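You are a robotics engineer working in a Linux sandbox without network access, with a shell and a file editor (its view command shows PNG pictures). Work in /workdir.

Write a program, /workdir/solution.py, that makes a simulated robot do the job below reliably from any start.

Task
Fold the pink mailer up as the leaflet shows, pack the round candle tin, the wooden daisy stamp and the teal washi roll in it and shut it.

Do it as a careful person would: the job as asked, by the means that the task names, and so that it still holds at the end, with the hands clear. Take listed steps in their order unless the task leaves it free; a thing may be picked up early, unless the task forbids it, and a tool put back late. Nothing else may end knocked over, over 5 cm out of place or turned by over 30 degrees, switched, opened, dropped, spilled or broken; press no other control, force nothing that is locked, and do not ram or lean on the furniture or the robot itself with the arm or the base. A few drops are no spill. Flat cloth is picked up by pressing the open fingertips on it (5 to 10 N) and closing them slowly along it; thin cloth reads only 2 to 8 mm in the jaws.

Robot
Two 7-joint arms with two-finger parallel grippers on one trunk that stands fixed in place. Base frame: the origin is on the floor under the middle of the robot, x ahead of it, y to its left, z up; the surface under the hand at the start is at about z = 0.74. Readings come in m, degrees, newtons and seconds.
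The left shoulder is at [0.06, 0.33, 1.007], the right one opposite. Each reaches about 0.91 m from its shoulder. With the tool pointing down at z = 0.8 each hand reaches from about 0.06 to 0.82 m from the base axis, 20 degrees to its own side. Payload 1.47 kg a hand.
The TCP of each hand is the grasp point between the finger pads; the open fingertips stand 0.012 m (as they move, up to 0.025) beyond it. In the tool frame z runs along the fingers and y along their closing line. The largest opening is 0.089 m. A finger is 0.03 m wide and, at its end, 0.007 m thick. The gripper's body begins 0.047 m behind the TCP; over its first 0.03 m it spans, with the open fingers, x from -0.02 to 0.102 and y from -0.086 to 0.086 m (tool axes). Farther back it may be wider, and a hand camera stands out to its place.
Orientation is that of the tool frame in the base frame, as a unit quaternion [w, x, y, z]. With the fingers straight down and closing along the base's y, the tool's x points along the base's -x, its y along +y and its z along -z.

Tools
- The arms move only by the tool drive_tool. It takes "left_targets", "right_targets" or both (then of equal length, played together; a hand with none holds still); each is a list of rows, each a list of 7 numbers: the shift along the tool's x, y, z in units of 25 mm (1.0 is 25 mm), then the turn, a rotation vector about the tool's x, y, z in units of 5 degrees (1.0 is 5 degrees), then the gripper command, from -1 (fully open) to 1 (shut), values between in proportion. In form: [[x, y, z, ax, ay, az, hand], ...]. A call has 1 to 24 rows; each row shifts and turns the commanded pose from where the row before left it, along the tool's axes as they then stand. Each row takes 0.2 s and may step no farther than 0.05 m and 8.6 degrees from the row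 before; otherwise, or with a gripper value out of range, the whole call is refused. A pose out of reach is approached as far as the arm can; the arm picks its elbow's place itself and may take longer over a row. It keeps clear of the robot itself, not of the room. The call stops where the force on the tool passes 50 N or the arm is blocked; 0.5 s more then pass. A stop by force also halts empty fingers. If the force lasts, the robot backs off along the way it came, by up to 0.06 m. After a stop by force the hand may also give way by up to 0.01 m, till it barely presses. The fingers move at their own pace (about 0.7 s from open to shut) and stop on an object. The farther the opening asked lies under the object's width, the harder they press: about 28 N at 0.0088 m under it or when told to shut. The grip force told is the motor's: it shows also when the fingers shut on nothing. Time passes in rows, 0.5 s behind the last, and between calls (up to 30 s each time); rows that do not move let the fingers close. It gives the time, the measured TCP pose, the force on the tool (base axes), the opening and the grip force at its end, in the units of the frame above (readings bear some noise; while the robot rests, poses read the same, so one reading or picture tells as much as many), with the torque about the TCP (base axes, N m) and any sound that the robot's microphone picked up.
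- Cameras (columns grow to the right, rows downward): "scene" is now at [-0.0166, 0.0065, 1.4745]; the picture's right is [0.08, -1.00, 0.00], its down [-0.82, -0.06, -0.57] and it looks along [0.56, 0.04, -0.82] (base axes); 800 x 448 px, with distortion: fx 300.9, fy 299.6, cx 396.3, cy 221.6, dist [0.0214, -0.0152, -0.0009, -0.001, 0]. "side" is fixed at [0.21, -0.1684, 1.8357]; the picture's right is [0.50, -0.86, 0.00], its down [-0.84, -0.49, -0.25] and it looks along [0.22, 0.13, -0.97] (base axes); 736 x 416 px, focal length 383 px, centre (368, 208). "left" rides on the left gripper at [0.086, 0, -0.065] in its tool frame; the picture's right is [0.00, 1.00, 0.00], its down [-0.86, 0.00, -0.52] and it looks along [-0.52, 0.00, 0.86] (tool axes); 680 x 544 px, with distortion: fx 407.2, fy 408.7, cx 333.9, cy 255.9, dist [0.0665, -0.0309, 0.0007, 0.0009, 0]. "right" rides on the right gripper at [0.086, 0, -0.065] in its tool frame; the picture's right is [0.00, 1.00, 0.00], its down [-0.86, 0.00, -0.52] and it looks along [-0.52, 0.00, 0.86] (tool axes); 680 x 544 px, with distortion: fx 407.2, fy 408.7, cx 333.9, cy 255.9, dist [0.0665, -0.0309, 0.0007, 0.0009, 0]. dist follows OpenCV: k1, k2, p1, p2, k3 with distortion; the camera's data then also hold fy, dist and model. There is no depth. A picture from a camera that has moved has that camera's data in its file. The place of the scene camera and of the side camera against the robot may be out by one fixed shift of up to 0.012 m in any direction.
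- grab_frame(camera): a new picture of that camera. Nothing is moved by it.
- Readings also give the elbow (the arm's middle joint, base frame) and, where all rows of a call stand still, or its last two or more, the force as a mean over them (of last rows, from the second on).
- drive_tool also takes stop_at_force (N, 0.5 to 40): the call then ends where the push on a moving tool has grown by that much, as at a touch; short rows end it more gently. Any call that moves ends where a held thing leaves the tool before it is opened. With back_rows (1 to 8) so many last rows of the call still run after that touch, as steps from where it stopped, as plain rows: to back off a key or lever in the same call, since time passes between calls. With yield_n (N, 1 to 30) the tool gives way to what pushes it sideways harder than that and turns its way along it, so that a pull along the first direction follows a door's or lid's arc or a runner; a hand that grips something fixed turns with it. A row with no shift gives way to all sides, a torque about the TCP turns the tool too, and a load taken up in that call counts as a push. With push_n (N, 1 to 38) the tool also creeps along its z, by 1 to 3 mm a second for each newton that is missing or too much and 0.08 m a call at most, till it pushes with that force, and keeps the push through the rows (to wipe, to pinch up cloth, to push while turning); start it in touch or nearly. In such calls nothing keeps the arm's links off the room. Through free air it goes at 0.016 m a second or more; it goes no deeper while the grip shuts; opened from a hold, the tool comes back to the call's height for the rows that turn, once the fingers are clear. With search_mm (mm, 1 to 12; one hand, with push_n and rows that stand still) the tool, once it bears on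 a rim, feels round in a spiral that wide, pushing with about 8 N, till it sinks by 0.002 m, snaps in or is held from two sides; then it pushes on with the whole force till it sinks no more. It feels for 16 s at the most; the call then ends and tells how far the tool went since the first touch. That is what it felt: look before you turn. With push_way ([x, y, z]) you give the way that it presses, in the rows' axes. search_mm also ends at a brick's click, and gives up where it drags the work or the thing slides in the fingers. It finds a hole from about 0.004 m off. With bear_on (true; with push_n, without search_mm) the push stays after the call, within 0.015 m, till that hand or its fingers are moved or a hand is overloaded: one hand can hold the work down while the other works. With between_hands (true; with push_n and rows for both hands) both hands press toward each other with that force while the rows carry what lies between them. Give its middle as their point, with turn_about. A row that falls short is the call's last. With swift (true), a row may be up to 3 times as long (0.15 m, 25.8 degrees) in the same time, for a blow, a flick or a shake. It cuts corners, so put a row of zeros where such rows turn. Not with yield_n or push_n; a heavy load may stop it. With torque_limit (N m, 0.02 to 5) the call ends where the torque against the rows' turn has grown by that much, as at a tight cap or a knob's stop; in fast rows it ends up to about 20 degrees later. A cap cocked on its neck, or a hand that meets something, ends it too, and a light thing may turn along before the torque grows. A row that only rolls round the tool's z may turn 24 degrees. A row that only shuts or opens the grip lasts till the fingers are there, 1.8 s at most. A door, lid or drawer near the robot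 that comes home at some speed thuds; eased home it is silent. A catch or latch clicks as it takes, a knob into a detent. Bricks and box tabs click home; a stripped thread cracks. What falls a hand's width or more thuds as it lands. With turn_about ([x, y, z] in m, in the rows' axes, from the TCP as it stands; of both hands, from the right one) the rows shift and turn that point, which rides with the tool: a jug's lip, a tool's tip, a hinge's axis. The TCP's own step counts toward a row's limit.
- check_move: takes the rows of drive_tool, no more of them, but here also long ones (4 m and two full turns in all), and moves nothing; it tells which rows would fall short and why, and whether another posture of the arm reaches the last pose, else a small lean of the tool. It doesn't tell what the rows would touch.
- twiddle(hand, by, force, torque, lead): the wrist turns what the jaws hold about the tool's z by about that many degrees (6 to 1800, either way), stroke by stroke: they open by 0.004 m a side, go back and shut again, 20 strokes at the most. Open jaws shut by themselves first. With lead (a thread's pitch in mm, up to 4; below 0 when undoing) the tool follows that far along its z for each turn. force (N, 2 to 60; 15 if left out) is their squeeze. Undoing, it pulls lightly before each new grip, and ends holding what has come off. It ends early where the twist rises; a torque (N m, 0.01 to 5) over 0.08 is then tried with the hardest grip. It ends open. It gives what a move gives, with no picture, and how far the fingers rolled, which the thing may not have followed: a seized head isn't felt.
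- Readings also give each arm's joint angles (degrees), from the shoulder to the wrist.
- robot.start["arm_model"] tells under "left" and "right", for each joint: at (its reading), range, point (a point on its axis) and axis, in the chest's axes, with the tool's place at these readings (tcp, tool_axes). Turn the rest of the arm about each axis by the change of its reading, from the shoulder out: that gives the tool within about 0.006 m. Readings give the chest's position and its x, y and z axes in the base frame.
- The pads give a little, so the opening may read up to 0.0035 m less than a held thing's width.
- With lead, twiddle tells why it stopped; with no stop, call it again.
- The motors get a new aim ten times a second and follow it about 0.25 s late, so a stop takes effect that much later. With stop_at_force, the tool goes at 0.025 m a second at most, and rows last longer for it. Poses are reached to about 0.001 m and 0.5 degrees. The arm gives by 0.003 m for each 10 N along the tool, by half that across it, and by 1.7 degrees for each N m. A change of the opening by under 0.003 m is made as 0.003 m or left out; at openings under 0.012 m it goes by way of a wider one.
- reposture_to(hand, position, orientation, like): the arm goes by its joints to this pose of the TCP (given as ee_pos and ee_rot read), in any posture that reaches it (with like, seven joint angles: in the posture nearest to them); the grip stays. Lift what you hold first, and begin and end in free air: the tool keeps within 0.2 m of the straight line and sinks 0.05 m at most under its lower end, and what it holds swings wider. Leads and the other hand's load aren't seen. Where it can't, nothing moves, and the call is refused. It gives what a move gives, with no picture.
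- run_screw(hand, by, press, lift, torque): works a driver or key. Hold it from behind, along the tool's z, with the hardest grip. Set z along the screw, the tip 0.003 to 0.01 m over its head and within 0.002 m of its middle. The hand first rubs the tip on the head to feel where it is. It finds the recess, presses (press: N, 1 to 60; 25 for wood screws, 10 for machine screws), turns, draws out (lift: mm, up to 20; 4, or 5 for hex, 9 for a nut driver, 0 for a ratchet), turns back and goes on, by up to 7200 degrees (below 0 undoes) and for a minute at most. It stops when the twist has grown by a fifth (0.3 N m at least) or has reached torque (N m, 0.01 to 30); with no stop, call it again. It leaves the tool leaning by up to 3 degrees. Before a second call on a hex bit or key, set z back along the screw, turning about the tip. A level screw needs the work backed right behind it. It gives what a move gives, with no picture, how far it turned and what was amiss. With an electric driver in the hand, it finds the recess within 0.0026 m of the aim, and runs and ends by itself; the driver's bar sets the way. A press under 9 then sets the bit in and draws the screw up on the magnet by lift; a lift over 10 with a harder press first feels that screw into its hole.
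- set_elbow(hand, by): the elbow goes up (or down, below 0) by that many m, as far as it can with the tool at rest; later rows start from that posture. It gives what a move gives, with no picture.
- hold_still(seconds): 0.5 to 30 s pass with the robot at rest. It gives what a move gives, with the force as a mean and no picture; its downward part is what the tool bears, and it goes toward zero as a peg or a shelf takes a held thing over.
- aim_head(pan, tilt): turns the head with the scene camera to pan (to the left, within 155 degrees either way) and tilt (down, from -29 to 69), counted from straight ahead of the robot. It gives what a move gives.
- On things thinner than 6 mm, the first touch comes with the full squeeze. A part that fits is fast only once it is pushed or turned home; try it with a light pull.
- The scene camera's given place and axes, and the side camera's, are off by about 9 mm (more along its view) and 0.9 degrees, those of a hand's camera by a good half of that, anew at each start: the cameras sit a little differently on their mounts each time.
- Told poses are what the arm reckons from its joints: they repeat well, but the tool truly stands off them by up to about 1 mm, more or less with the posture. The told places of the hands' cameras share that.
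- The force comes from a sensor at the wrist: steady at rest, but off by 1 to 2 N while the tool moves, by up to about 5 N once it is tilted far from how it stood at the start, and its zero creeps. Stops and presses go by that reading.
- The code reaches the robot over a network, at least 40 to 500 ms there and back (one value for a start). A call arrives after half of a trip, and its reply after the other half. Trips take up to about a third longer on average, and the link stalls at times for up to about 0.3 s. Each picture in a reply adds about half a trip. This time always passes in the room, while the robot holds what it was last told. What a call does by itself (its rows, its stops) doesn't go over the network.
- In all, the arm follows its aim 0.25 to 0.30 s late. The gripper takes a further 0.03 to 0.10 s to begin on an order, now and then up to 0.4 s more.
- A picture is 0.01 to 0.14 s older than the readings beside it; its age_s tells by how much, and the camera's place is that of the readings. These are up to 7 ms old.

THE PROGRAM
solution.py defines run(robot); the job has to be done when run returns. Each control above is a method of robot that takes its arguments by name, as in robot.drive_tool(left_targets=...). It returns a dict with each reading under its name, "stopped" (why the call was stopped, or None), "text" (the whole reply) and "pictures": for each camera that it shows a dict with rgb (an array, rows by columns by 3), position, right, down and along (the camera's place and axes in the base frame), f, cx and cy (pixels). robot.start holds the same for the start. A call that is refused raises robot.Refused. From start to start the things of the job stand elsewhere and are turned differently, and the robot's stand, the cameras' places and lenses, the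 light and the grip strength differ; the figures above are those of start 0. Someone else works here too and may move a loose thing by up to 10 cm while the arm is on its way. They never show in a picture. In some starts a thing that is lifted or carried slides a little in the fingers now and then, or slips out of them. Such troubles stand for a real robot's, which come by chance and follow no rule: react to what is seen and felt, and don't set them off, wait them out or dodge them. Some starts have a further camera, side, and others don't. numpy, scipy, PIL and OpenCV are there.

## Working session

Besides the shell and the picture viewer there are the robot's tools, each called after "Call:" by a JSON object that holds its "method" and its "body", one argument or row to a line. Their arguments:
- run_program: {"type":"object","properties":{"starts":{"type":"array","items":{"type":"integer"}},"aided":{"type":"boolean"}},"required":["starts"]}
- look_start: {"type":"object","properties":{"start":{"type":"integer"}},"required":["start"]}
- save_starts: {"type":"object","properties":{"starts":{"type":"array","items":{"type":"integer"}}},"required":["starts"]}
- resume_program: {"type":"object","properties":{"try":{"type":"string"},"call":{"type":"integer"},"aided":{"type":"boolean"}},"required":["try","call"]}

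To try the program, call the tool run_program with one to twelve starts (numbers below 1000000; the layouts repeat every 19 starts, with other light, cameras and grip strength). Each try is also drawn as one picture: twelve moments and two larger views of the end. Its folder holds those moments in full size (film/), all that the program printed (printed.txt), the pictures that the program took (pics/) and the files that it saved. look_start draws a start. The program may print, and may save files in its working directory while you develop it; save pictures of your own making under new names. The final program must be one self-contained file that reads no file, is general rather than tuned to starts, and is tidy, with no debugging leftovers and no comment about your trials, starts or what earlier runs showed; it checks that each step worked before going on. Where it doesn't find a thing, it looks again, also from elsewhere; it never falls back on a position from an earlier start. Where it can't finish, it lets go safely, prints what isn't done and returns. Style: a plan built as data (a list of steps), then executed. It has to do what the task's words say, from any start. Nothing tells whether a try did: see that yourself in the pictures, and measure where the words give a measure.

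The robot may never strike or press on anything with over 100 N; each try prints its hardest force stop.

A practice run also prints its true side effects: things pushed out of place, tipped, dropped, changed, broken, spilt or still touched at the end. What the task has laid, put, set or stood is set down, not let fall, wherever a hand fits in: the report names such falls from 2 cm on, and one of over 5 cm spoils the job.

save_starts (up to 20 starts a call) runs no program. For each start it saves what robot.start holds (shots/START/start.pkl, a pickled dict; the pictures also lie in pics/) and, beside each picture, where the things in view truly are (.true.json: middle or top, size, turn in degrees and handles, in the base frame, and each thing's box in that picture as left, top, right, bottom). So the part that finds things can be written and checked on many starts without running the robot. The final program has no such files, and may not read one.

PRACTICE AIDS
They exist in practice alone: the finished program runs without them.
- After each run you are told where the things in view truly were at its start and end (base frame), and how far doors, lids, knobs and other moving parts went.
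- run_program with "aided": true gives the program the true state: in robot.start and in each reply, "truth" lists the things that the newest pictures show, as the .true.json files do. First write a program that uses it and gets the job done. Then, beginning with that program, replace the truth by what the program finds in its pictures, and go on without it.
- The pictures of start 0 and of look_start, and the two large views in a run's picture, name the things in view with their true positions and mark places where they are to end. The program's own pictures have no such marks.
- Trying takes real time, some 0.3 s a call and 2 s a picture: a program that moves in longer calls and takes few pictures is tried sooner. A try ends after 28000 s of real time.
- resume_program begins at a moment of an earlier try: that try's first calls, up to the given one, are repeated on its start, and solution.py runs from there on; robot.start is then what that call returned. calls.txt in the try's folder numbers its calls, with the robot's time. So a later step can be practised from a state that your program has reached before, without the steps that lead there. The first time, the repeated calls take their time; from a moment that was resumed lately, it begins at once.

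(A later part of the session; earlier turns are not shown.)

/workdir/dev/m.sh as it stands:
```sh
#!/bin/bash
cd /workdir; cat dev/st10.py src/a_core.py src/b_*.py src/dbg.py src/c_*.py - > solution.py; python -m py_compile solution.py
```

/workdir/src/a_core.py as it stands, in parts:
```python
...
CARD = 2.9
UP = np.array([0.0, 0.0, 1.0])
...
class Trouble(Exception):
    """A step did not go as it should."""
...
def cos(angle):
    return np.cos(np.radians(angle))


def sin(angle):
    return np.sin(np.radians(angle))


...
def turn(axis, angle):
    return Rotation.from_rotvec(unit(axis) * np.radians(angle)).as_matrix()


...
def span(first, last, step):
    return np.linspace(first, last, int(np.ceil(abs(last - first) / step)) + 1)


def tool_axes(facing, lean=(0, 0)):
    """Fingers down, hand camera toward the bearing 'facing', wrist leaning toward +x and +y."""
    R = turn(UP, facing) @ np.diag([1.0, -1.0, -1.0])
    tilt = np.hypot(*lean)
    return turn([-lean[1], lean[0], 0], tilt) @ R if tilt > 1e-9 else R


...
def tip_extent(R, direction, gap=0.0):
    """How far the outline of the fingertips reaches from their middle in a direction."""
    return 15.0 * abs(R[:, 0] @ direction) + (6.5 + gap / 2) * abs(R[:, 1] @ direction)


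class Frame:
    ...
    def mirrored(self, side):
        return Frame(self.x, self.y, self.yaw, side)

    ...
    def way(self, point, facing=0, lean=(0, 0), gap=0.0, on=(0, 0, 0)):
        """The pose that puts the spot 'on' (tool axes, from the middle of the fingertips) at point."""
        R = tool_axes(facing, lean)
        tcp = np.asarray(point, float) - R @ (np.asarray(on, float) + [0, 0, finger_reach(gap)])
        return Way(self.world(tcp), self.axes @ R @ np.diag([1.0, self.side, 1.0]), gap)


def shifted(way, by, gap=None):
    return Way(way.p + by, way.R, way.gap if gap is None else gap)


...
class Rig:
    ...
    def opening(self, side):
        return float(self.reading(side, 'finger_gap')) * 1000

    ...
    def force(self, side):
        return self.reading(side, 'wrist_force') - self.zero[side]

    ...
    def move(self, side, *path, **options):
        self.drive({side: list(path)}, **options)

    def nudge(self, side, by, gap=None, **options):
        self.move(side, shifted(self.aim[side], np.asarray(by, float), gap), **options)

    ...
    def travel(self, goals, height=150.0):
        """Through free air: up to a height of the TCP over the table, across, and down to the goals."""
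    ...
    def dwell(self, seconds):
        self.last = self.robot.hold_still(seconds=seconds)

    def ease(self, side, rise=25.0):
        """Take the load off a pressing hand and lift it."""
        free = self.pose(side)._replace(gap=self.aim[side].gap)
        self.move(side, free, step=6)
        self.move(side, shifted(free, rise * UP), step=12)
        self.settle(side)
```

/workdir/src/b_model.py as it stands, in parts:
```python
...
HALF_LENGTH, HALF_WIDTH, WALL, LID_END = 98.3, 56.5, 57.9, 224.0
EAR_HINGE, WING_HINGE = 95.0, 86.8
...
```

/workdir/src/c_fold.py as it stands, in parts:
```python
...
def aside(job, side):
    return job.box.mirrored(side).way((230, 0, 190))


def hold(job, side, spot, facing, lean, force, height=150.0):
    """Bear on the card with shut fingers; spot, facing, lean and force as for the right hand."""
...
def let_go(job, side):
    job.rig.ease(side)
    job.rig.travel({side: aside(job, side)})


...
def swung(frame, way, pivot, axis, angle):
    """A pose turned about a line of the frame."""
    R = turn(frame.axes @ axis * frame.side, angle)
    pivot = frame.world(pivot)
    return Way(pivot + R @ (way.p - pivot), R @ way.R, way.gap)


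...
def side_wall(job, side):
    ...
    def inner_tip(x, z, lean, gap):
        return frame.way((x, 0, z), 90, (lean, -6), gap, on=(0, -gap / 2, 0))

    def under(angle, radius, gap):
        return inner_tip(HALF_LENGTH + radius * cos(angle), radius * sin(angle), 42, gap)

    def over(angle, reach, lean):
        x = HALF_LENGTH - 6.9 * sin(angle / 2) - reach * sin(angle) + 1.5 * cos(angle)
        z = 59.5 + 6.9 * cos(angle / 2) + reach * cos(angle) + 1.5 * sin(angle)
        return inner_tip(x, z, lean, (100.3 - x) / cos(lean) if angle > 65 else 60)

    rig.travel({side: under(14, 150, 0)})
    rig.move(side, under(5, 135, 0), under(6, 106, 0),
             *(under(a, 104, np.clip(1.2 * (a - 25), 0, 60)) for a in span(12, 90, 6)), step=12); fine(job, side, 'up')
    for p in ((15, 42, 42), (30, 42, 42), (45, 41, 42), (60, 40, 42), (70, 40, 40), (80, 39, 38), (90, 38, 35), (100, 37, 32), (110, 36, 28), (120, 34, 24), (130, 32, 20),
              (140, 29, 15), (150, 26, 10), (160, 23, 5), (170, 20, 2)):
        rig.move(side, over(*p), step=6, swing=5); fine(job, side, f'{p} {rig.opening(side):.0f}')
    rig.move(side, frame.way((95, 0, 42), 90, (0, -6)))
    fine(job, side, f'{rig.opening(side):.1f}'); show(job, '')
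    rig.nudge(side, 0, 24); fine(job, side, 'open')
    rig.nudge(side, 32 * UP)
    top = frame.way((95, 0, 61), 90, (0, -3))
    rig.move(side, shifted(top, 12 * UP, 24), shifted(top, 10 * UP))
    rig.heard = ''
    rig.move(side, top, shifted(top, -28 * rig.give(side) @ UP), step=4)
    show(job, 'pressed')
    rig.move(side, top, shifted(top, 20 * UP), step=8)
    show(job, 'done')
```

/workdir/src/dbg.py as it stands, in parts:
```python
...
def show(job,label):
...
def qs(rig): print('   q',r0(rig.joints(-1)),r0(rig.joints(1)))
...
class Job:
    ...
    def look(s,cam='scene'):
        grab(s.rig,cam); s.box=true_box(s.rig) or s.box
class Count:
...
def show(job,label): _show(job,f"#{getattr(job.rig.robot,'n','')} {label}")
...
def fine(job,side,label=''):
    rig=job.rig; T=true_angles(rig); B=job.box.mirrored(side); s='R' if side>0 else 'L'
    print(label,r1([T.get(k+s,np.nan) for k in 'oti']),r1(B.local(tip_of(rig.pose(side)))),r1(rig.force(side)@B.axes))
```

```bash
cd /workdir; python - <<'E'
s=open('src/c_fold.py').read()
a=s.index('    def over(angle, reach, lean)'); b=s.index("    fine(job, side, f'{rig.opening(side):.1f}'); show(job, '')")
s=s[:a]+'''    def over(angle, reach, lean):
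        top = min(max(angle / 2, angle - 12), 98)
        x = HALF_LENGTH - 6.9 * sin(top) - reach * sin(angle) + 1.5 * cos(angle)
        z = 59.5 + 6.9 * cos(top) + reach * cos(angle) + 1.5 * sin(angle)
        return inner_tip(x, z, lean, (100.3 - x) / cos(lean) if angle > 65 else 60)

    rig.travel({side: under(14, 150, 0)})
    rig.move(side, under(5, 135, 0), under(6, 106, 0),
             *(under(a, 104, np.clip(1.2 * (a - 25), 0, 60)) for a in span(12, 90, 6)), step=12); fine(job, side, 'up')
    rig.move(side, *(over(a, np.interp(a, (110, 150), (40, 47)), np.interp(a, (60, 150), (42, 3))) for a in span(15, 150, 6)), step=8)
    fine(job, side, f'{rig.opening(side):.0f}')
    for gap, z in ((30, 14), (27, 14), (24, 16), (21, 18.5), (18, 21), (15, 23.5), (12, 26)):
        rig.move(side, inner_tip(100.3 - gap, z, 0, gap)); fine(job, side, f'{gap} {rig.opening(side):.0f}')
    rig.move(side, frame.way((95, 0, 27), 90, (0, -6)))
'''+s[b:]
s=s.replace("rig.nudge(side, 32 * UP)","rig.nudge(side, 46 * UP)")
open('src/c_fold.py','w').write(s)
E
dev/m.sh <<'E'
@guarded
def run(robot):
    job=Job(Count(robot,166)); rig=job.rig; rig.aim[1]=rig.aim[1]._replace(gap=0); rig.aim[-1]=rig.aim[-1]._replace(gap=0)
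    side_wall(job,-1)
    rig.travel({-1:aside(job,-1)}); let_go(job,1); job.look(); show(job,'free')
E
```

```text
(no output)
```

Call:
{"method": "resume_program", "body": {
  "try": "059_start10",
  "call": 166,
  "aided": true
}}

```text
start 10: the program ran to its end; ended at 400 s after 24 calls; force stops 0; side effects: none; picture: runs/061_start10/film.png
truly, at the start (base frame, m): pink mailer middle [0.484, -0.014, 0.741], turned -90.0 degrees; round candle tin middle [0.559, -0.463, 0.751], turned 125.0 degrees; pink mailer inside top [0.488, -0.014, 0.743], turned -90.0 degrees; wooden daisy stamp middle [0.558, 0.318, 0.749], turned 98.0 degrees; washi roll middle [0.74, -0.199, 0.748], turned 161.0 degrees; pink mailer left outer wall middle [0.483, 0.114, 0.741], turned to -0.0 degrees (shut 90.0, open 0.0); pink mailer left wall top middle [0.483, 0.146, 0.741], turned to 0.0 degrees (shut 90.0, open 0.0); pink mailer left front ear middle [0.399, 0.106, 0.741], turned to -0.0 degrees (shut 90.0, open 0.0); pink mailer left inner wall middle [0.483, 0.178, 0.741], turned to 0.0 degrees (shut 90.0, open 0.0); pink mailer right inner wall middle [0.485, -0.205, 0.741], turned to 0.0 degrees (shut 90.0, open 0.0); washi roll middle [0.47, 0.26, 0.748], turned 0.0 degrees; pink mailer left back ear middle [0.567, 0.106, 0.741], turned to 0.0 degrees (shut 90.0, open 0.0); pink mailer right wall top middle [0.484, -0.174, 0.741], turned to 0.0 degrees (shut 90.0, open 0.0); pink mailer right front ear middle [0.4, -0.134, 0.741], turned to -0.0 degrees (shut 90.0, open 0.0); pink mailer front wall middle [0.399, -0.014, 0.741], turned to 0.0 degrees (shut 90.0, open 0.0); pink mailer right outer wall middle [0.484, -0.141, 0.741], turned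 to -0.0 degrees (shut 90.0, open 0.0)
truly, at the end (base frame, m): pink mailer middle [0.466, -0.028, 0.741], turned -90.0 degrees; round candle tin middle [0.559, -0.463, 0.751], turned 125.0 degrees; pink mailer inside top [0.47, -0.028, 0.743], turned -90.0 degrees; wooden daisy stamp middle [0.558, 0.318, 0.749], turned 98.0 degrees; washi roll middle [0.74, -0.199, 0.748], turned 161.0 degrees; pink mailer left lid wing middle [0.555, 0.08, 0.845], turned to 0.2 degrees (shut 90.0, open 0.0); pink mailer right lid wing middle [0.556, -0.136, 0.845], turned to 0.6 degrees (shut 90.0, open 0.0); pink mailer left wall top middle [0.466, 0.067, 0.799], turned to 91.9 degrees (shut 90.0, open 0.0); pink mailer right wall top middle [0.467, -0.124, 0.799], turned to 92.0 degrees (shut 90.0, open 0.0); washi roll middle [0.47, 0.26, 0.748], turned 0.0 degrees; pink mailer left outer wall middle [0.466, 0.07, 0.771], turned to 89.5 degrees (shut 90.0, open 0.0); pink mailer right outer wall middle [0.467, -0.127, 0.771], turned to 89.5 degrees (shut 90.0, open 0.0); pink mailer left inner wall middle [0.466, 0.063, 0.771], turned to 87.4 degrees (shut 90.0, open 0.0); pink mailer left back ear middle [0.498, 0.067, 0.769], turned to 89.5 degrees (shut 90.0, open 0.0); pink mailer left front ear middle [0.434, 0.067, 0.769], turned to 89.5 degrees (shut 90.0, open 0.0); pink mailer right inner wall middle [0.467, -0.12, 0.771], turned to 87.3 degrees (shut 90.0, open 0.0)
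truly, parts that move: pink mailer left outer wall turns from 90 (shut) to 0 (open) degrees: -0 at the start, -0 to 90.3 on the way, 89.5 at the end; pink mailer left wall top turns from 90 (shut) to 0 (open) degrees: 0 at the start, 0 to 99.2 on the way, 91.9 at the end; pink mailer left front ear turns from 90 (shut) to 0 (open) degrees: -0 at the start, -0 to 89.8 on the way, 89.5 at the end; pink mailer left inner wall turns from 90 (shut) to 0 (open) degrees: 0 at the start, 0 to 99.5 on the way, 87.4 at the end; pink mailer right inner wall turns from 90 (shut) to 0 (open) degrees: 0 at the start, 0 to 87.3 on the way, 87.3 at the end; pink mailer left back ear turns from 90 (shut) to 0 (open) degrees: 0 at the start, 0 to 89.8 on the way, 89.5 at the end; pink mailer right wall top turns from 90 (shut) to 0 (open) degrees: 0 at the start, 0 to 92 on the way, 92 at the end; pink mailer right front ear turns from 90 (shut) to 0 (open) degrees: -0 at the start, -0 to 89.5 on the way, 89.5 at the end
up [88.8, 5.9, 5.2] [121.0, 0.6, 83.6] [0.4, -0.4, 0.3]
34 [90.3, 99.1, 49.8] [83.7, 0.2, 17.5] [-0.1, -1.9, 1.9]
30 30 [90.3, 99.0, 56.9] [85.7, 0.2, 13.7] [0.0, -1.3, 1.8]
27 28 [90.2, 98.9, 59.3] [86.6, -0.4, 13.7] [0.0, -1.1, 0.5]
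24 25 [89.0, 96.5, 64.2] [88.2, -0.4, 14.2] [-1.6, -2.0, -2.1]
   >> stopped in row 1 (left hand): the held thing left the tool; the commanded pose is now the measured onetime: 376.4
21 22 [89.3, 85.0, 78.5] [89.3, -0.2, 18.7] [2.0, -1.5, 1.8]
18 19 [88.9, 82.4, 84.5] [90.5, -0.1, 20.6] [1.5, -1.5, 0.4]
15 17 [89.0, 77.3, 92.3] [92.3, -0.3, 22.7] [-0.3, -1.4, -0.8]
   >> heard: click, click
   >> stopped in row 1 (left hand): the held thing left the tool; the commanded pose is now the measured onetime: 381.6
   >> heard: click, click
12 11 [89.6, 80.5, 98.7] [94.6, -0.2, 25.7] [0.9, -1.5, 0.4]
9.7 [89.7, 80.9, 99.5] [94.7, -0.6, 26.5] [0.7, -1.5, 0.5]
#180  | F=90 B=89 eLF=90 eRF=90 eLB=90 oL=90 oR=90 tL=81 iL=100 iR=87 | ([0, 0, 2], 0.0, 0) L[-95, -1, 26][-1, -1, 0] R[36, -1, 8][0, 0, 0]
open [89.6, 81.0, 98.2] [95.2, -0.3, 26.6] [1.0, -1.3, 0.4]
#184 pressed | tL=92 iL=88 |  L[-95, 0, 61][2, -2, 27] R[36, -1, 8][0, 0, 0]
#185 done |  | ([-1, 0, 1], 0.0, 0) L[-95, -1, 82][-1, -1, 0] R[36, -1, 8][0, 0, 0]
#190 free | tR=92 | ([0, 0, 1], 0.0, 0)
```

```bash
cd /workdir; cat > src/c_lid.py <<'E'


def lid_axes(tilt):
    """Columns: across the lid, along it from its hinge, and out of its inner face; tilt is forward from upright."""
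    return turn((1, 0, 0), tilt) @ np.array([[1.0, 0, 0], [0, 0, -1], [0, 1, 0]])


LID_HINGE = np.array([0, HALF_WIDTH, WALL + CARD / 2])
LID_LENGTH = LID_END - HALF_WIDTH - WALL


def wing(job, side):
    rig, frame = job.rig, job.box.mirrored(side)

    def at(angle, tilt=None, off=0.0):
        tilt = np.interp(angle, (0, 25, 90, 150, 175), (-35, -22, -35, -62, -76)) if tilt is None else tilt
        lean = np.interp(angle, (0, 90, 170), (45, 35, 15)), np.interp(angle, (0, 90, 170), (15, 0, -10))
        axes = lid_axes(tilt)
        normal = axes @ [sin(angle), 0, -cos(angle)]
        point = LID_HINGE + axes @ [WING_HINGE + 36 * cos(angle), 62, 36 * sin(angle)]
        return frame.way(point + normal * (CARD / 2 + off + tip_extent(tool_axes(90, lean), normal)), 90, lean)

    behind = at(0, off=22)
    rig.travel({side: shifted(behind, frame.axes @ [45, 0, 35])}, 220)
    rig.move(side, behind, step=15); show(job, 'behind')
    for a in (0, 15, 30, 45, 60, 75, 90, 105, 120, 135, 150, 162, 175):
        rig.move(side, at(a), step=8); show(job, a)
    rig.move(side, at(175, off=-5), step=8); show(job, 'more')
    rig.move(side, *map(at, span(165, 80, 12)), at(75, off=25), step=12); show(job, 'back')
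E
dev/m.sh <<'E'
@guarded
def run(robot):
    job=Job(Count(robot,190)); rig=job.rig; rig.aim[1]=rig.aim[1]._replace(gap=0); rig.aim[-1]=rig.aim[-1]._replace(gap=0)
    hold(job,-1,(35,-5),0,(22,0),(0,0,28)); show(job,'held')
    wing(job,1); qs(rig)
    rig.travel({1:aside(job,1)},220); let_go(job,-1); job.look(); show(job,'free')
E
```

```text
(no output)
```

Call:
{"method": "resume_program", "body": {
  "try": "061_start10",
  "call": 190,
  "aided": true
}}

```text
start 10: the program ran to its end; ended at 431 s after 19 calls; force stops 1, the hardest at 50 N; side effects: wj mailer is still touched; picture: runs/062_start10/film.png
truly, at the start (base frame, m): pink mailer middle [0.484, -0.014, 0.741], turned -90.0 degrees; round candle tin middle [0.559, -0.463, 0.751], turned 125.0 degrees; pink mailer inside top [0.488, -0.014, 0.743], turned -90.0 degrees; wooden daisy stamp middle [0.558, 0.318, 0.749], turned 98.0 degrees; washi roll middle [0.74, -0.199, 0.748], turned 161.0 degrees; pink mailer left outer wall middle [0.483, 0.114, 0.741], turned to -0.0 degrees (shut 90.0, open 0.0); pink mailer left wall top middle [0.483, 0.146, 0.741], turned to 0.0 degrees (shut 90.0, open 0.0); pink mailer left front ear middle [0.399, 0.106, 0.741], turned to -0.0 degrees (shut 90.0, open 0.0); pink mailer left inner wall middle [0.483, 0.178, 0.741], turned to 0.0 degrees (shut 90.0, open 0.0); pink mailer right inner wall middle [0.485, -0.205, 0.741], turned to 0.0 degrees (shut 90.0, open 0.0); washi roll middle [0.47, 0.26, 0.748], turned 0.0 degrees; pink mailer left back ear middle [0.567, 0.106, 0.741], turned to 0.0 degrees (shut 90.0, open 0.0); pink mailer right wall top middle [0.484, -0.174, 0.741], turned to 0.0 degrees (shut 90.0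, open 0.0); pink mailer right front ear middle [0.4, -0.134, 0.741], turned to -0.0 degrees (shut 90.0, open 0.0); pink mailer front wall middle [0.399, -0.014, 0.741], turned to 0.0 degrees (shut 90.0, open 0.0); pink mailer right outer wall middle [0.484, -0.141, 0.741], turned to -0.0 degrees (shut 90.0, open 0.0)
truly, at the end (base frame, m): pink mailer middle [0.478, -0.017, 0.741], turned -78.0 degrees; round candle tin middle [0.559, -0.463, 0.751], turned 125.0 degrees; pink mailer inside top [0.482, -0.016, 0.743], turned -78.0 degrees; wooden daisy stamp middle [0.558, 0.318, 0.749], turned 98.0 degrees; washi roll middle [0.74, -0.199, 0.748], turned 161.0 degrees; pink mailer right lid wing middle [0.565, -0.11, 0.854], turned to 0.9 degrees (shut 90.0, open 0.0); pink mailer left inner wall middle [0.46, 0.073, 0.771], turned to 87.4 degrees (shut 90.0, open 0.0); pink mailer left outer wall middle [0.459, 0.08, 0.771], turned to 89.5 degrees (shut 90.0, open 0.0); pink mailer left front ear middle [0.428, 0.07, 0.769], turned to 89.5 degrees (shut 90.0, open 0.0); pink mailer left wall top middle [0.459, 0.076, 0.799], turned to 91.9 degrees (shut 90.0, open 0.0); pink mailer left back ear middle [0.49, 0.082, 0.769], turned to 89.5 degrees (shut 90.0, open 0.0); pink mailer front wall middle [0.423, -0.028, 0.77], turned to 90.2 degrees (shut 90.0, open 0.0); pink mailer back wall middle [0.533, -0.006, 0.771], turned to 91.2 degrees (shut 90.0, open 0.0); pink mailer lid middle [0.543, -0.004, 0.853], turned to -12.8 degrees (shut 90.0, open 0.0); pink mailer tuck flap middle [0.558, -0.001, 0.932], turned to 1.8 degrees (shut 90.0, open 0.0); pink mailer right wall top middle [0.498, -0.11, 0.799], turned to 92.0 degrees (shut 90.0, open 0.0)
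truly, parts that move: pink mailer left outer wall turns from 90 (shut) to 0 (open) degrees: -0 at the start, -0 to 90.3 on the way, 89.5 at the end; pink mailer left wall top turns from 90 (shut) to 0 (open) degrees: 0 at the start, 0 to 99.2 on the way, 91.9 at the end; pink mailer left front ear turns from 90 (shut) to 0 (open) degrees: -0 at the start, -0 to 89.8 on the way, 89.5 at the end; pink mailer left inner wall turns from 90 (shut) to 0 (open) degrees: 0 at the start, 0 to 99.5 on the way, 87.4 at the end; pink mailer right inner wall turns from 90 (shut) to 0 (open) degrees: 0 at the start, 0 to 87.3 on the way, 87.3 at the end; pink mailer left back ear turns from 90 (shut) to 0 (open) degrees: 0 at the start, 0 to 89.8 on the way, 89.5 at the end; pink mailer right wall top turns from 90 (shut) to 0 (open) degrees: 0 at the start, 0 to 92 on the way, 92 at the end; pink mailer right front ear turns from 90 (shut) to 0 (open) degrees: -0 at the start, -0 to 89.5 on the way, 89.5 at the end
#194 held | F=90 B=89 eLF=90 eRF=90 eLB=90 oL=90 tL=92 iL=87 iR=87 lid=-35 | ([0, 0, 1], 0.0, 0) L[-36, -7, 8][0, -1, 29]
#196 behind |  |  L[-36, -7, 8][1, -1, 29] R[124, 124, 87][0, 0, 0]
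#197 0 | tR=92 lid=-32 wR=2 |  L[-36, -7, 8][0, -1, 28] R[123, 106, 100][0, 0, -1]
#198 15 | lid=-23 wR=6 |  L[-36, -7, 8][1, 0, 28] R[127, 92, 111][1, 1, -1]
#199 30 | B=91 lid=-13 wR=10 |  L[-36, -7, 8][0, -1, 29] R[126, 78, 117][0, 2, -1]
#200 45 | lid=-6 |  L[-36, -7, 8][1, 0, 28] R[124, 71, 120][1, 1, -1]
#201 60 | lid=1 wR=7 |  L[-36, -7, 8][0, -1, 30] R[116, 65, 125][1, 1, 0]
#202 75 | lid=5 |  L[-36, -7, 8][0, -1, 29] R[105, 62, 128][1, 1, 0]
#203 90 | wR=3 |  L[-36, -7, 8][0, -1, 30] R[93, 62, 130][1, 0, 0]
#204 105 | lid=-0 |  L[-36, -7, 8][0, -1, 30] R[85, 70, 130][0, 0, 0]
#205 120 | lid=-4 tuck=2 | ([0, 0, 2], 0.0, 0) L[-36, -6, 8][0, 0, 29] R[81, 80, 128][6, 0, 0]
#206 135 |  | ([-3, 6, 1], 5.0, 0) L[-39, -4, 8][-3, 2, 28] R[76, 95, 128][13, 2, 11]
#207 150 | lid=-8 tuck=5 | ([-6, 10, 1], 7.0, 0) L[-41, -3, 8][-5, 4, 28] R[73, 111, 128][20, 4, 23]
#208 162 | lid=-15 tuck=12 | ([-7, 12, 1], 9.0, 0) L[-42, -3, 8][-7, 3, 28] R[73, 126, 123][26, 10, 33]
TROUBLE a move fell short: stopped in row 3 (left hand): the force on the tool passed its limit at 50 N (the readings are from after the stop); the commanded pose is now the meas
```

```bash
cd /workdir; python - <<'E'
s=open('src/c_lid.py').read()
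a=s.index('def wing')
s=s[:a]+'''def wing(job, side):
    rig, frame = job.rig, job.box.mirrored(side)

    def at(angle, tilt, off=0.0):
        lean = np.interp(angle, (0, 90, 170), (45, 35, 15)), np.interp(angle, (0, 90, 170), (15, 0, -10))
        axes = lid_axes(tilt)
        normal = axes @ [sin(angle), 0, -cos(angle)]
        point = LID_HINGE + axes @ [WING_HINGE + 36 * cos(angle), 62, 36 * sin(angle)]
        return frame.way(point + normal * (CARD / 2 + off + tip_extent(tool_axes(90, lean), normal)), 90, lean)

    behind = at(0, -35, 22)
    rig.travel({side: shifted(behind, frame.axes @ [45, 0, 35])}, 220)
    rig.move(side, behind, at(0, -35), step=15); show(job, 'behind')
    for p in ((5, -20), (10, -5), (15, 5), (30, 8), (45, 8), (60, 8), (75, 6), (90, 0), (105, -10), (115, -25), (120, -40), (120, -55), (125, -70), (135, -76), (150, -76), (162, -76), (175, -76)):
        rig.move(side, at(*p), step=8); show(job, p)
        if np.linalg.norm(rig.force(side)) > 14: raise Trouble('hard')
    rig.move(side, at(175, -76, -5), step=8); show(job, 'more')
    rig.move(side, at(150, -70), at(120, -60), at(100, -45), at(80, -35), at(75, -35, 25), step=12); show(job, 'back')
'''
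open('src/c_lid.py','w').write(s)
E
dev/m.sh <<'E'
@guarded
def run(robot):
    job=Job(Count(robot,190)); rig=job.rig; rig.aim[1]=rig.aim[1]._replace(gap=0); rig.aim[-1]=rig.aim[-1]._replace(gap=0)
    hold(job,-1,(25,0),0,(15,0),(0,0,28)); show(job,'held')
    wing(job,1); qs(rig)
    rig.travel({1:aside(job,1)},220); let_go(job,-1); job.look(); show(job,'free')
E
```

```text
(no output)
```

Call:
{"method": "resume_program", "body": {
  "try": "061_start10",
  "call": 190,
  "aided": true
}}

```text
start 10: the program ran to its end; ended at 452 s after 30 calls; force stops 0; side effects: none; picture: runs/063_start10/film.png
truly, at the start (base frame, m): pink mailer middle [0.484, -0.014, 0.741], turned -90.0 degrees; round candle tin middle [0.559, -0.463, 0.751], turned 125.0 degrees; pink mailer inside top [0.488, -0.014, 0.743], turned -90.0 degrees; wooden daisy stamp middle [0.558, 0.318, 0.749], turned 98.0 degrees; washi roll middle [0.74, -0.199, 0.748], turned 161.0 degrees; pink mailer left outer wall middle [0.483, 0.114, 0.741], turned to -0.0 degrees (shut 90.0, open 0.0); pink mailer left wall top middle [0.483, 0.146, 0.741], turned to 0.0 degrees (shut 90.0, open 0.0); pink mailer left front ear middle [0.399, 0.106, 0.741], turned to -0.0 degrees (shut 90.0, open 0.0); pink mailer left inner wall middle [0.483, 0.178, 0.741], turned to 0.0 degrees (shut 90.0, open 0.0); pink mailer right inner wall middle [0.485, -0.205, 0.741], turned to 0.0 degrees (shut 90.0, open 0.0); washi roll middle [0.47, 0.26, 0.748], turned 0.0 degrees; pink mailer left back ear middle [0.567, 0.106, 0.741], turned to 0.0 degrees (shut 90.0, open 0.0); pink mailer right wall top middle [0.484, -0.174, 0.741], turned to 0.0 degrees (shut 90.0, open 0.0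); pink mailer right front ear middle [0.4, -0.134, 0.741], turned to -0.0 degrees (shut 90.0, open 0.0); pink mailer front wall middle [0.399, -0.014, 0.741], turned to 0.0 degrees (shut 90.0, open 0.0); pink mailer right outer wall middle [0.484, -0.141, 0.741], turned to -0.0 degrees (shut 90.0, open 0.0)
truly, at the end (base frame, m): pink mailer middle [0.467, -0.029, 0.741], turned -90.0 degrees; round candle tin middle [0.559, -0.463, 0.751], turned 125.0 degrees; pink mailer inside top [0.471, -0.029, 0.743], turned -90.0 degrees; wooden daisy stamp middle [0.558, 0.318, 0.749], turned 98.0 degrees; washi roll middle [0.74, -0.199, 0.748], turned 161.0 degrees; pink mailer left lid wing middle [0.559, 0.08, 0.843], turned to 0.2 degrees (shut 90.0, open 0.0); pink mailer right lid wing middle [0.543, -0.112, 0.856], turned to 98.7 degrees (shut 90.0, open 0.0); pink mailer right wall top middle [0.467, -0.124, 0.799], turned to 92.0 degrees (shut 90.0, open 0.0); pink mailer left wall top middle [0.466, 0.067, 0.799], turned to 91.9 degrees (shut 90.0, open 0.0); washi roll middle [0.47, 0.26, 0.748], turned 0.0 degrees; pink mailer right outer wall middle [0.467, -0.127, 0.771], turned to 89.5 degrees (shut 90.0, open 0.0); pink mailer left outer wall middle [0.466, 0.07, 0.771], turned to 89.5 degrees (shut 90.0, open 0.0); pink mailer right inner wall middle [0.467, -0.12, 0.771], turned to 87.3 degrees (shut 90.0, open 0.0); pink mailer left inner wall middle [0.466, 0.063, 0.771], turned to 87.4 degrees (shut 90.0, open 0.0); pink mailer right front ear middle [0.436, -0.124, 0.769], turned to 89.5 degrees (shut 90.0, open 0.0); pink mailer lid middle [0.559, -0.028, 0.842], turned to -38.5 degrees (shut 90.0, open 0.0)
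truly, parts that move: pink mailer left outer wall turns from 90 (shut) to 0 (open) degrees: -0 at the start, -0 to 89.5 on the way, 89.5 at the end; pink mailer left wall top turns from 90 (shut) to 0 (open) degrees: 0 at the start, 0 to 91.9 on the way, 91.9 at the end; pink mailer left front ear turns from 90 (shut) to 0 (open) degrees: -0 at the start, -0 to -0 on the way, -0 at the end; pink mailer left inner wall turns from 90 (shut) to 0 (open) degrees: 0 at the start, 0 to 87.4 on the way, 87.4 at the end; pink mailer right inner wall turns from 90 (shut) to 0 (open) degrees: 0 at the start, 0 to 87.3 on the way, 87.3 at the end; pink mailer left back ear turns from 90 (shut) to 0 (open) degrees: 0 at the start, 0 to 0 on the way, 0 at the end; pink mailer right wall top turns from 90 (shut) to 0 (open) degrees: 0 at the start, 0 to 92 on the way, 92 at the end; pink mailer right front ear turns from 90 (shut) to 0 (open) degrees: -0 at the start, -0 to 89.5 on the way, 89.5 at the end
#194 held | F=90 B=89 eRF=90 oL=90 oR=90 tL=92 tR=92 iL=87 iR=87 lid=-35 | ([0, 0, 1], 0.0, 0) L[-26, -1, 6][0, 0, 29]
#196 behind | lid=-32 wR=2 |  L[-26, -1, 6][0, 0, 30] R[122, 106, 101][0, 0, 0]
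#197 (5, -20) | lid=-21 wR=6 |  L[-26, -1, 6][0, 0, 30] R[124, 91, 113][0, 1, 0]
#198 (10, -5) | B=91 lid=-7 wR=8 |  L[-26, -1, 6][0, 0, 29] R[125, 72, 120][0, 2, -1]
#199 (15, 5) | lid=2 wR=15 |  L[-26, -1, 6][0, 0, 28] R[125, 57, 122][0, 3, -1]
#200 (30, 8) | wR=33 |  L[-26, -1, 6][0, 0, 29] R[125, 44, 121][1, 2, 1]
#201 (45, 8) | wR=47 |  L[-26, -1, 6][0, 0, 29] R[122, 33, 118][0, 2, 0]
#202 (60, 8) | wR=62 |  L[-26, -1, 6][0, 1, 29] R[115, 24, 118][1, 1, 0]
#203 (75, 6) | lid=0 wR=74 |  L[-26, -1, 6][0, 0, 30] R[106, 18, 118][2, 0, 1]
#204 (90, 0) | lid=-4 wR=92 |  L[-26, -1, 6][0, 1, 28] R[93, 20, 122][2, 0, -1]
#205 (105, -10) | lid=-12 wR=102 |  L[-26, -1, 6][0, 0, 29] R[88, 30, 127][2, 0, -1]
#206 (115, -25) | B=90 lid=-22 wR=114 |  L[-26, -1, 6][0, 1, 29] R[82, 48, 132][2, -1, -1]
#207 (120, -40) | lid=-33 wR=124 |  L[-26, -1, 6][0, 0, 29] R[77, 68, 131][2, -2, 0]
#208 (120, -55) | B=87 lid=-43 wR=128 |  L[-26, -1, 6][0, 0, 29] R[76, 87, 125][1, -2, 0]
#209 (125, -70) | lid=-52 wR=143 |  L[-26, -1, 6][0, 1, 29] R[72, 103, 113][1, -3, 1]
#210 (135, -76) | lid=-56 wR=162 |  L[-26, -1, 6][0, 0, 29] R[66, 110, 104][2, -1, 2]
#211 (150, -76) | lid=-60 wR=172 |  L[-26, -1, 6][0, 1, 28] R[56, 112, 97][0, -1, 3]
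#212 (162, -76) | lid=-66 |  L[-26, -1, 6][0, 0, 29] R[54, 114, 89][2, -1, 3]
#213 (175, -76) | lid=-71 |  L[-26, -1, 6][0, 0, 29] R[50, 115, 83][1, 0, 3]
#214 more | lid=-75 |  L[-26, -1, 6][0, 1, 28] R[50, 117, 77][1, -1, 2]
#215 back | B=89 lid=-39 wR=99 |  L[-26, -1, 6][0, 0, 29] R[130, 71, 125][0, 0, 0]
   q [66, 27, -29, 123, 51, 31, 87] [50, 19, -50, 119, 59, 66, -32]
#220 free |  |
```

```bash
cd /workdir; python - <<'E'
s=open('src/c_lid.py').read()
a=s.index("    for p in ((5, -20)")
s=s[:a]+'''    rig.move(side, *(at(*p) for p in ((5, -20), (10, -5), (15, 5), (30, 8), (45, 8), (60, 8), (75, 6))), step=8); show(job, 75)
    if np.linalg.norm(rig.force(side)) > 14: raise Trouble('hard')
    rig.move(side, *(at(*p) for p in ((90, 0), (105, -10), (115, -25), (120, -40), (120, -55))), step=8); show(job, 120)
    if np.linalg.norm(rig.force(side)) > 14: raise Trouble('hard')
    rig.move(side, *(at(*p) for p in ((125, -70), (135, -76), (150, -76))), step=8); show(job, 150)
    rig.move(side, at(120, -60), at(100, -45), at(80, -35), at(75, -35, 25), step=12); show(job, 'back')


def tuck(job, side):
    rig, frame = job.rig, job.box.mirrored(side)

    def at(tilt, angle, lean, gap, reach=20.0):
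        """The rear fingertip on the back of the tuck."""
        point = LID_HINGE + lid_axes(tilt) @ [0, LID_LENGTH, 0] + lid_axes(tilt + angle) @ [30, reach, -CARD / 2]
        way = frame.way(point, 0, (0, -lean), gap, on=(0, -max(gap, CARD) / 2, 0))
        return swung(frame, way, point, lid_axes(lean)[:, 2], -18)

    fork = frame.way((30, 150, 160), 0, (18, 0), 80)
    rig.travel({side: shifted(fork, 50 * UP)}, 240)
    rig.move(side, fork, step=15); show(job, 'fork')
    rig.move(side, frame.way((30, 105, 170), 0, (18, 0), 70), at(-10, 10, 0, 50), at(-10, 10, 0, 25), at(-10, 10, 0, 0), step=12)
    show(job, 'pinched %.1f' % rig.opening(side))
    for t in (0.33, 0.66, 1):
        rig.move(side, *(at(-10 - 58 * u, 10 + 93 * u, 35 * u, 0) for u in np.linspace(t - 0.33, t, 4)), step=10); show(job, t)
    for p in ((-68, 103, 32, 6), (-68, 103, 28, 12), (-68, 103, 22, 20), (-68, 105, 14, 30), (-70, 110, 5, 42), (-72, 125, 0, 50, 22), (-74, 140, 0, 50, 24), (-76, 155, 0, 50, 26), (-78, 170, 0, 50, 28), (-80, 175, 0, 50, 28)):
        rig.move(side, at(*p), step=6); show(job, p)
        if np.linalg.norm(rig.force(side)) > 25: break
    rig.move(side, at(-65, 150, 0, 50, 28), at(-50, 125, 0, 50, 28), at(-42, 100, 0, 50, 30), step=12)
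    rig.nudge(side, 60 * UP); show(job, 'off')
'''
open('src/c_lid.py','w').write(s)
E
dev/m.sh <<'E'
@guarded
def run(robot):
    job=Job(Count(robot,220)); rig=job.rig; rig.aim[1]=rig.aim[1]._replace(gap=0); rig.aim[-1]=rig.aim[-1]._replace(gap=0)
    hold(job,1,(12,0),270,(0,0),(0,0,28),220); show(job,'held'); qs(rig)
    wing(job,-1); qs(rig)
    rig.travel({-1:aside(job,-1)},240); rig.ease(1); rig.travel({1:aside(job,1)},240); job.look(); show(job,'free')
    hold(job,-1,(15,-10),270,(8,-20),(0,0,28),220); show(job,'held'); qs(rig)
    tuck(job,1)
    rig.travel({1:aside(job,1)},240); rig.ease(-1); rig.travel({-1:aside(job,-1)},240); job.look(); show(job,'free')
E
```

```text
(no output)
```

Call:
{"method": "resume_program", "body": {
  "try": "063_start10",
  "call": 220,
  "aided": true
}}

```text
start 10: the program ran to its end; ended at 564 s after 46 calls; force stops 0; side effects: none; picture: runs/064_start10/film.png
truly, at the start (base frame, m): pink mailer middle [0.484, -0.014, 0.741], turned -90.0 degrees; round candle tin middle [0.559, -0.463, 0.751], turned 125.0 degrees; pink mailer inside top [0.488, -0.014, 0.743], turned -90.0 degrees; wooden daisy stamp middle [0.558, 0.318, 0.749], turned 98.0 degrees; washi roll middle [0.74, -0.199, 0.748], turned 161.0 degrees; pink mailer left outer wall middle [0.483, 0.114, 0.741], turned to -0.0 degrees (shut 90.0, open 0.0); pink mailer left wall top middle [0.483, 0.146, 0.741], turned to 0.0 degrees (shut 90.0, open 0.0); pink mailer left front ear middle [0.399, 0.106, 0.741], turned to -0.0 degrees (shut 90.0, open 0.0); pink mailer left inner wall middle [0.483, 0.178, 0.741], turned to 0.0 degrees (shut 90.0, open 0.0); pink mailer right inner wall middle [0.485, -0.205, 0.741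], turned to 0.0 degrees (shut 90.0, open 0.0); washi roll middle [0.47, 0.26, 0.748], turned 0.0 degrees; pink mailer left back ear middle [0.567, 0.106, 0.741], turned to 0.0 degrees (shut 90.0, open 0.0); pink mailer right wall top middle [0.484, -0.174, 0.741], turned to 0.0 degrees (shut 90.0, open 0.0); pink mailer right front ear middle [0.4, -0.134, 0.741], turned to -0.0 degrees (shut 90.0, open 0.0); pink mailer front wall middle [0.399, -0.014, 0.741], turned to 0.0 degrees (shut 90.0, open 0.0); pink mailer right outer wall middle [0.484, -0.141, 0.741], turned to -0.0 degrees (shut 90.0, open 0.0)
truly, at the end (base frame, m): pink mailer middle [0.463, -0.029, 0.741], turned -92.0 degrees; round candle tin middle [0.559, -0.463, 0.751], turned 125.0 degrees; pink mailer inside top [0.467, -0.029, 0.743], turned -92.0 degrees; wooden daisy stamp middle [0.558, 0.318, 0.749], turned 98.0 degrees; washi roll middle [0.74, -0.199, 0.748], turned 161.0 degrees; pink mailer right lid wing middle [0.526, -0.115, 0.858], turned to 98.6 degrees (shut 90.0, open 0.0); pink mailer left lid wing middle [0.53, 0.057, 0.858], turned to 88.7 degrees (shut 90.0, open 0.0); pink mailer left wall top middle [0.465, 0.066, 0.799], turned to 91.8 degrees (shut 90.0, open 0.0); pink mailer right wall top middle [0.46, -0.124, 0.799], turned to 91.9 degrees (shut 90.0, open 0.0); washi roll middle [0.47, 0.26, 0.748], turned 0.0 degrees; pink mailer left outer wall middle [0.465, 0.07, 0.771], turned to 89.5 degrees (shut 90.0, open 0.0); pink mailer right outer wall middle [0.46, -0.127, 0.771], turned to 89.5 degrees (shut 90.0, open 0.0); pink mailer left inner wall middle [0.465, 0.062, 0.771], turned to 87.4 degrees (shut 90.0, open 0.0); pink mailer right inner wall middle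 [0.46, -0.12, 0.771], turned to 87.4 degrees (shut 90.0, open 0.0); pink mailer right front ear middle [0.429, -0.123, 0.769], turned to 89.5 degrees (shut 90.0, open 0.0); pink mailer tuck flap middle [0.568, -0.032, 0.92], turned to 40.7 degrees (shut 90.0, open 0.0)
truly, parts that move: pink mailer left outer wall turns from 90 (shut) to 0 (open) degrees: -0 at the start, -0 to 89.5 on the way, 89.5 at the end; pink mailer left wall top turns from 90 (shut) to 0 (open) degrees: 0 at the start, 0 to 91.9 on the way, 91.8 at the end; pink mailer left front ear turns from 90 (shut) to 0 (open) degrees: -0 at the start, -0 to -0 on the way, -0 at the end; pink mailer left inner wall turns from 90 (shut) to 0 (open) degrees: 0 at the start, 0 to 87.4 on the way, 87.4 at the end; pink mailer right inner wall turns from 90 (shut) to 0 (open) degrees: 0 at the start, 0 to 87.4 on the way, 87.4 at the end; pink mailer left back ear turns from 90 (shut) to 0 (open) degrees: 0 at the start, 0 to 0 on the way, 0 at the end; pink mailer right wall top turns from 90 (shut) to 0 (open) degrees: 0 at the start, 0 to 92 on the way, 91.9 at the end; pink mailer right front ear turns from 90 (shut) to 0 (open) degrees: -0 at the start, -0 to 89.5 on the way, 89.5 at the end
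#225 held | F=90 B=89 eRF=90 oL=90 oR=90 tL=92 tR=92 iL=87 iR=87 lid=-38 wR=99 | ([0, 0, 1], 0.0, 0) R[14, -2, 2][1, 0, 28]
   q [70, -12, -49, 127, -10, 61, 116] [63, 26, -28, 123, 22, 35, -160]
#227 behind | lid=-32 |  L[-122, 106, 100][0, 0, 1] R[14, -2, 2][1, 0, 28]
#228 75 | B=91 lid=-2 wL=74 |  L[-106, 18, 119][-1, 1, 1] R[14, -2, 2][1, -1, 28]
#229 120 | B=88 lid=-48 wL=123 |  L[-77, 87, 124][-2, -2, 2] R[14, -2, 2][1, -1, 28]
#230 150 | lid=-61 wL=172 |  L[-57, 112, 97][-1, -1, 3] R[14, -2, 2][1, 0, 28]
#231 back | lid=-27 wL=89 |  L[-129, 71, 126][1, 0, 1] R[14, -2, 2][1, -1, 28]
   q [49, 19, -41, 117, 59, 62, -26] [63, 26, -28, 123, 22, 35, -160]
#237 free |  | 
#242 held |  |  L[-16, -11, 7][0, 0, 28]
   q [71, 24, -26, 136, 13, 2, -144] [42, -12, -31, 130, -6, 60, 105]
#244 fork |  |  L[-16, -11, 7][0, 0, 28] R[30, 150, 161][0, 0, 0]
#245 pinched 2.7 | B=90 lid=-10 tuck=9 |  L[-16, -11, 7][-1, 0, 28]
#246 0.33 | B=88 lid=-26 tuck=38 |  L[-16, -11, 7][0, 1, 28]
#247 0.66 | lid=-44 tuck=69 |  L[-16, -11, 7][0, 0, 28] R[29, 130, 153][-2, -1, 2]
#248 1 | lid=-63 tuck=101 |  L[-16, -11, 7][-2, -1, 29] R[29, 147, 120][0, 0, 3]
#249 (-68, 103, 32, 6) | lid=-59 tuck=92 |  L[-16, -11, 7][-1, 0, 28] R[30, 147, 120][-1, 2, 4]
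#250 (-68, 103, 28, 12) | tuck=86 |  L[-16, -11, 7][-1, 0, 28] R[31, 144, 118][0, 2, 3]
#251 (-68, 103, 22, 20) | lid=-57 tuck=79 |  L[-16, -11, 7][0, 0, 28] R[31, 140, 116][0, 2, 3]
#252 (-68, 105, 14, 30) | lid=-53 tuck=66 |  L[-16, -11, 7][0, 0, 27] R[30, 133, 115][1, 1, 2]
#253 (-70, 110, 5, 42) | tuck=55 |  L[-16, -11, 7][0, 0, 27] R[30, 127, 113][1, 0, 0]
#254 (-72, 125, 0, 50, 22) | tuck=61 |  L[-16, -11, 7][0, 0, 27] R[31, 121, 111][0, 3, 4]
#255 (-74, 140, 0, 50, 24) | B=91 lid=-58 tuck=64 |  L[-16, -11, 7][-1, 0, 27] R[30, 121, 108][-1, 7, 7]
#256 (-76, 155, 0, 50, 26) | lid=-61 tuck=68 | ([0, -1, 1], -1.0, 0) L[-16, -12, 7][-2, -2, 28] R[33, 122, 103][1, 12, 9]
#257 (-78, 170, 0, 50, 28) | lid=-64 tuck=73 | ([0, -2, 1], -1.0, 0) L[-16, -12, 7][-2, -3, 29] R[34, 124, 97][0, 17, 11]
#258 (-80, 175, 0, 50, 28) | lid=-69 tuck=76 | ([0, -5, 1], -2.0, 0) L[-16, -14, 7][-3, -6, 31] R[36, 124, 89][3, 16, 9]
#260 off | lid=-31 tuck=41 |  L[-16, -14, 7][-2, -6, 31]
#266 free |  | ([0, 0, 1], 0.0, 0)
```

```bash
cd /workdir; python - <<'E'
s=open('src/c_lid.py').read()
a=s.index("    for t in (0.33")
s=s[:a]+'''    rig.move(side, *(at(-10 - 60 * u, 10 + 100 * u, 40 * u, 0) for u in span(0, 1, 0.08)), step=10); show(job, 'folded')
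    rig.dwell(3)
    rig.move(side, *(at(-70 + 36 * u, 110 - 58 * u, 40 - 22 * u, 0) for u in span(0, 1, 0.15)), step=10)
    rig.nudge(side, 0, 30)
    rig.nudge(side, -45 * rig.aim[side].R[:, 2]); show(job, 'off')


def overfold_tuck(job, side):
    rig, frame = job.rig, job.box.mirrored(side)

    def at(tilt, angle, off=0.0):
        axes = lid_axes(tilt + angle)
        point = LID_HINGE + lid_axes(tilt) @ [0, LID_LENGTH, 0] + axes @ [25, 36, 0]
        normal = -axes[:, 2]
        return frame.way(point + normal * (CARD / 2 + off + tip_extent(tool_axes(0, (15, 0)), normal)), 0, (15, 0))

    behind = at(-35, 45, 30)
    rig.travel({side: shifted(behind, 40 * UP)}, 240)
    rig.move(side, behind, step=15)
    for p in ((-35, 48), (-25, 55), (-15, 63), (-8, 80), (-15, 100), (-35, 120), (-48, 130), (-60, 143), (-70, 158), (-76, 172)):
        rig.move(side, at(*p), step=8); show(job, p)
        if np.linalg.norm(rig.force(side)) > 18: break
    rig.move(side, at(-60, 143), at(-42, 115), at(-35, 90), at(-35, 85, 25), step=12); show(job, 'off')
'''
open('src/c_lid.py','w').write(s)
E
dev/m.sh <<'E'
@guarded
def run(robot):
    job=Job(Count(robot,248)); rig=job.rig; rig.aim[1]=rig.aim[1]._replace(gap=0); rig.aim[-1]=rig.aim[-1]._replace(gap=0)
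    side=1; frame=job.box.mirrored(1)
    def at(tilt, angle, lean, gap, reach=20.0):
        point = LID_HINGE + lid_axes(tilt) @ [0, LID_LENGTH, 0] + lid_axes(tilt + angle) @ [30, reach, -CARD / 2]
        way = frame.way(point, 0, (0, -lean), gap, on=(0, -max(gap, CARD) / 2, 0))
        return swung(frame, way, point, lid_axes(lean)[:, 2], -18)
    rig.move(1,at(-70,110,40,0),step=10); show(job,'folded')
    rig.dwell(3)
    rig.move(side, *(at(-70 + 36 * u, 110 - 58 * u, 40 - 22 * u, 0) for u in span(0, 1, 0.15)), step=10)
    rig.nudge(side, 0, 30)
    rig.nudge(side, -45 * rig.aim[side].R[:, 2]); show(job, 'off')
    overfold_tuck(job,1)
    rig.travel({1:aside(job,1)},240); rig.ease(-1); rig.travel({-1:aside(job,-1)},240); job.look(); show(job,'free')
E
```

```text
(no output)
```

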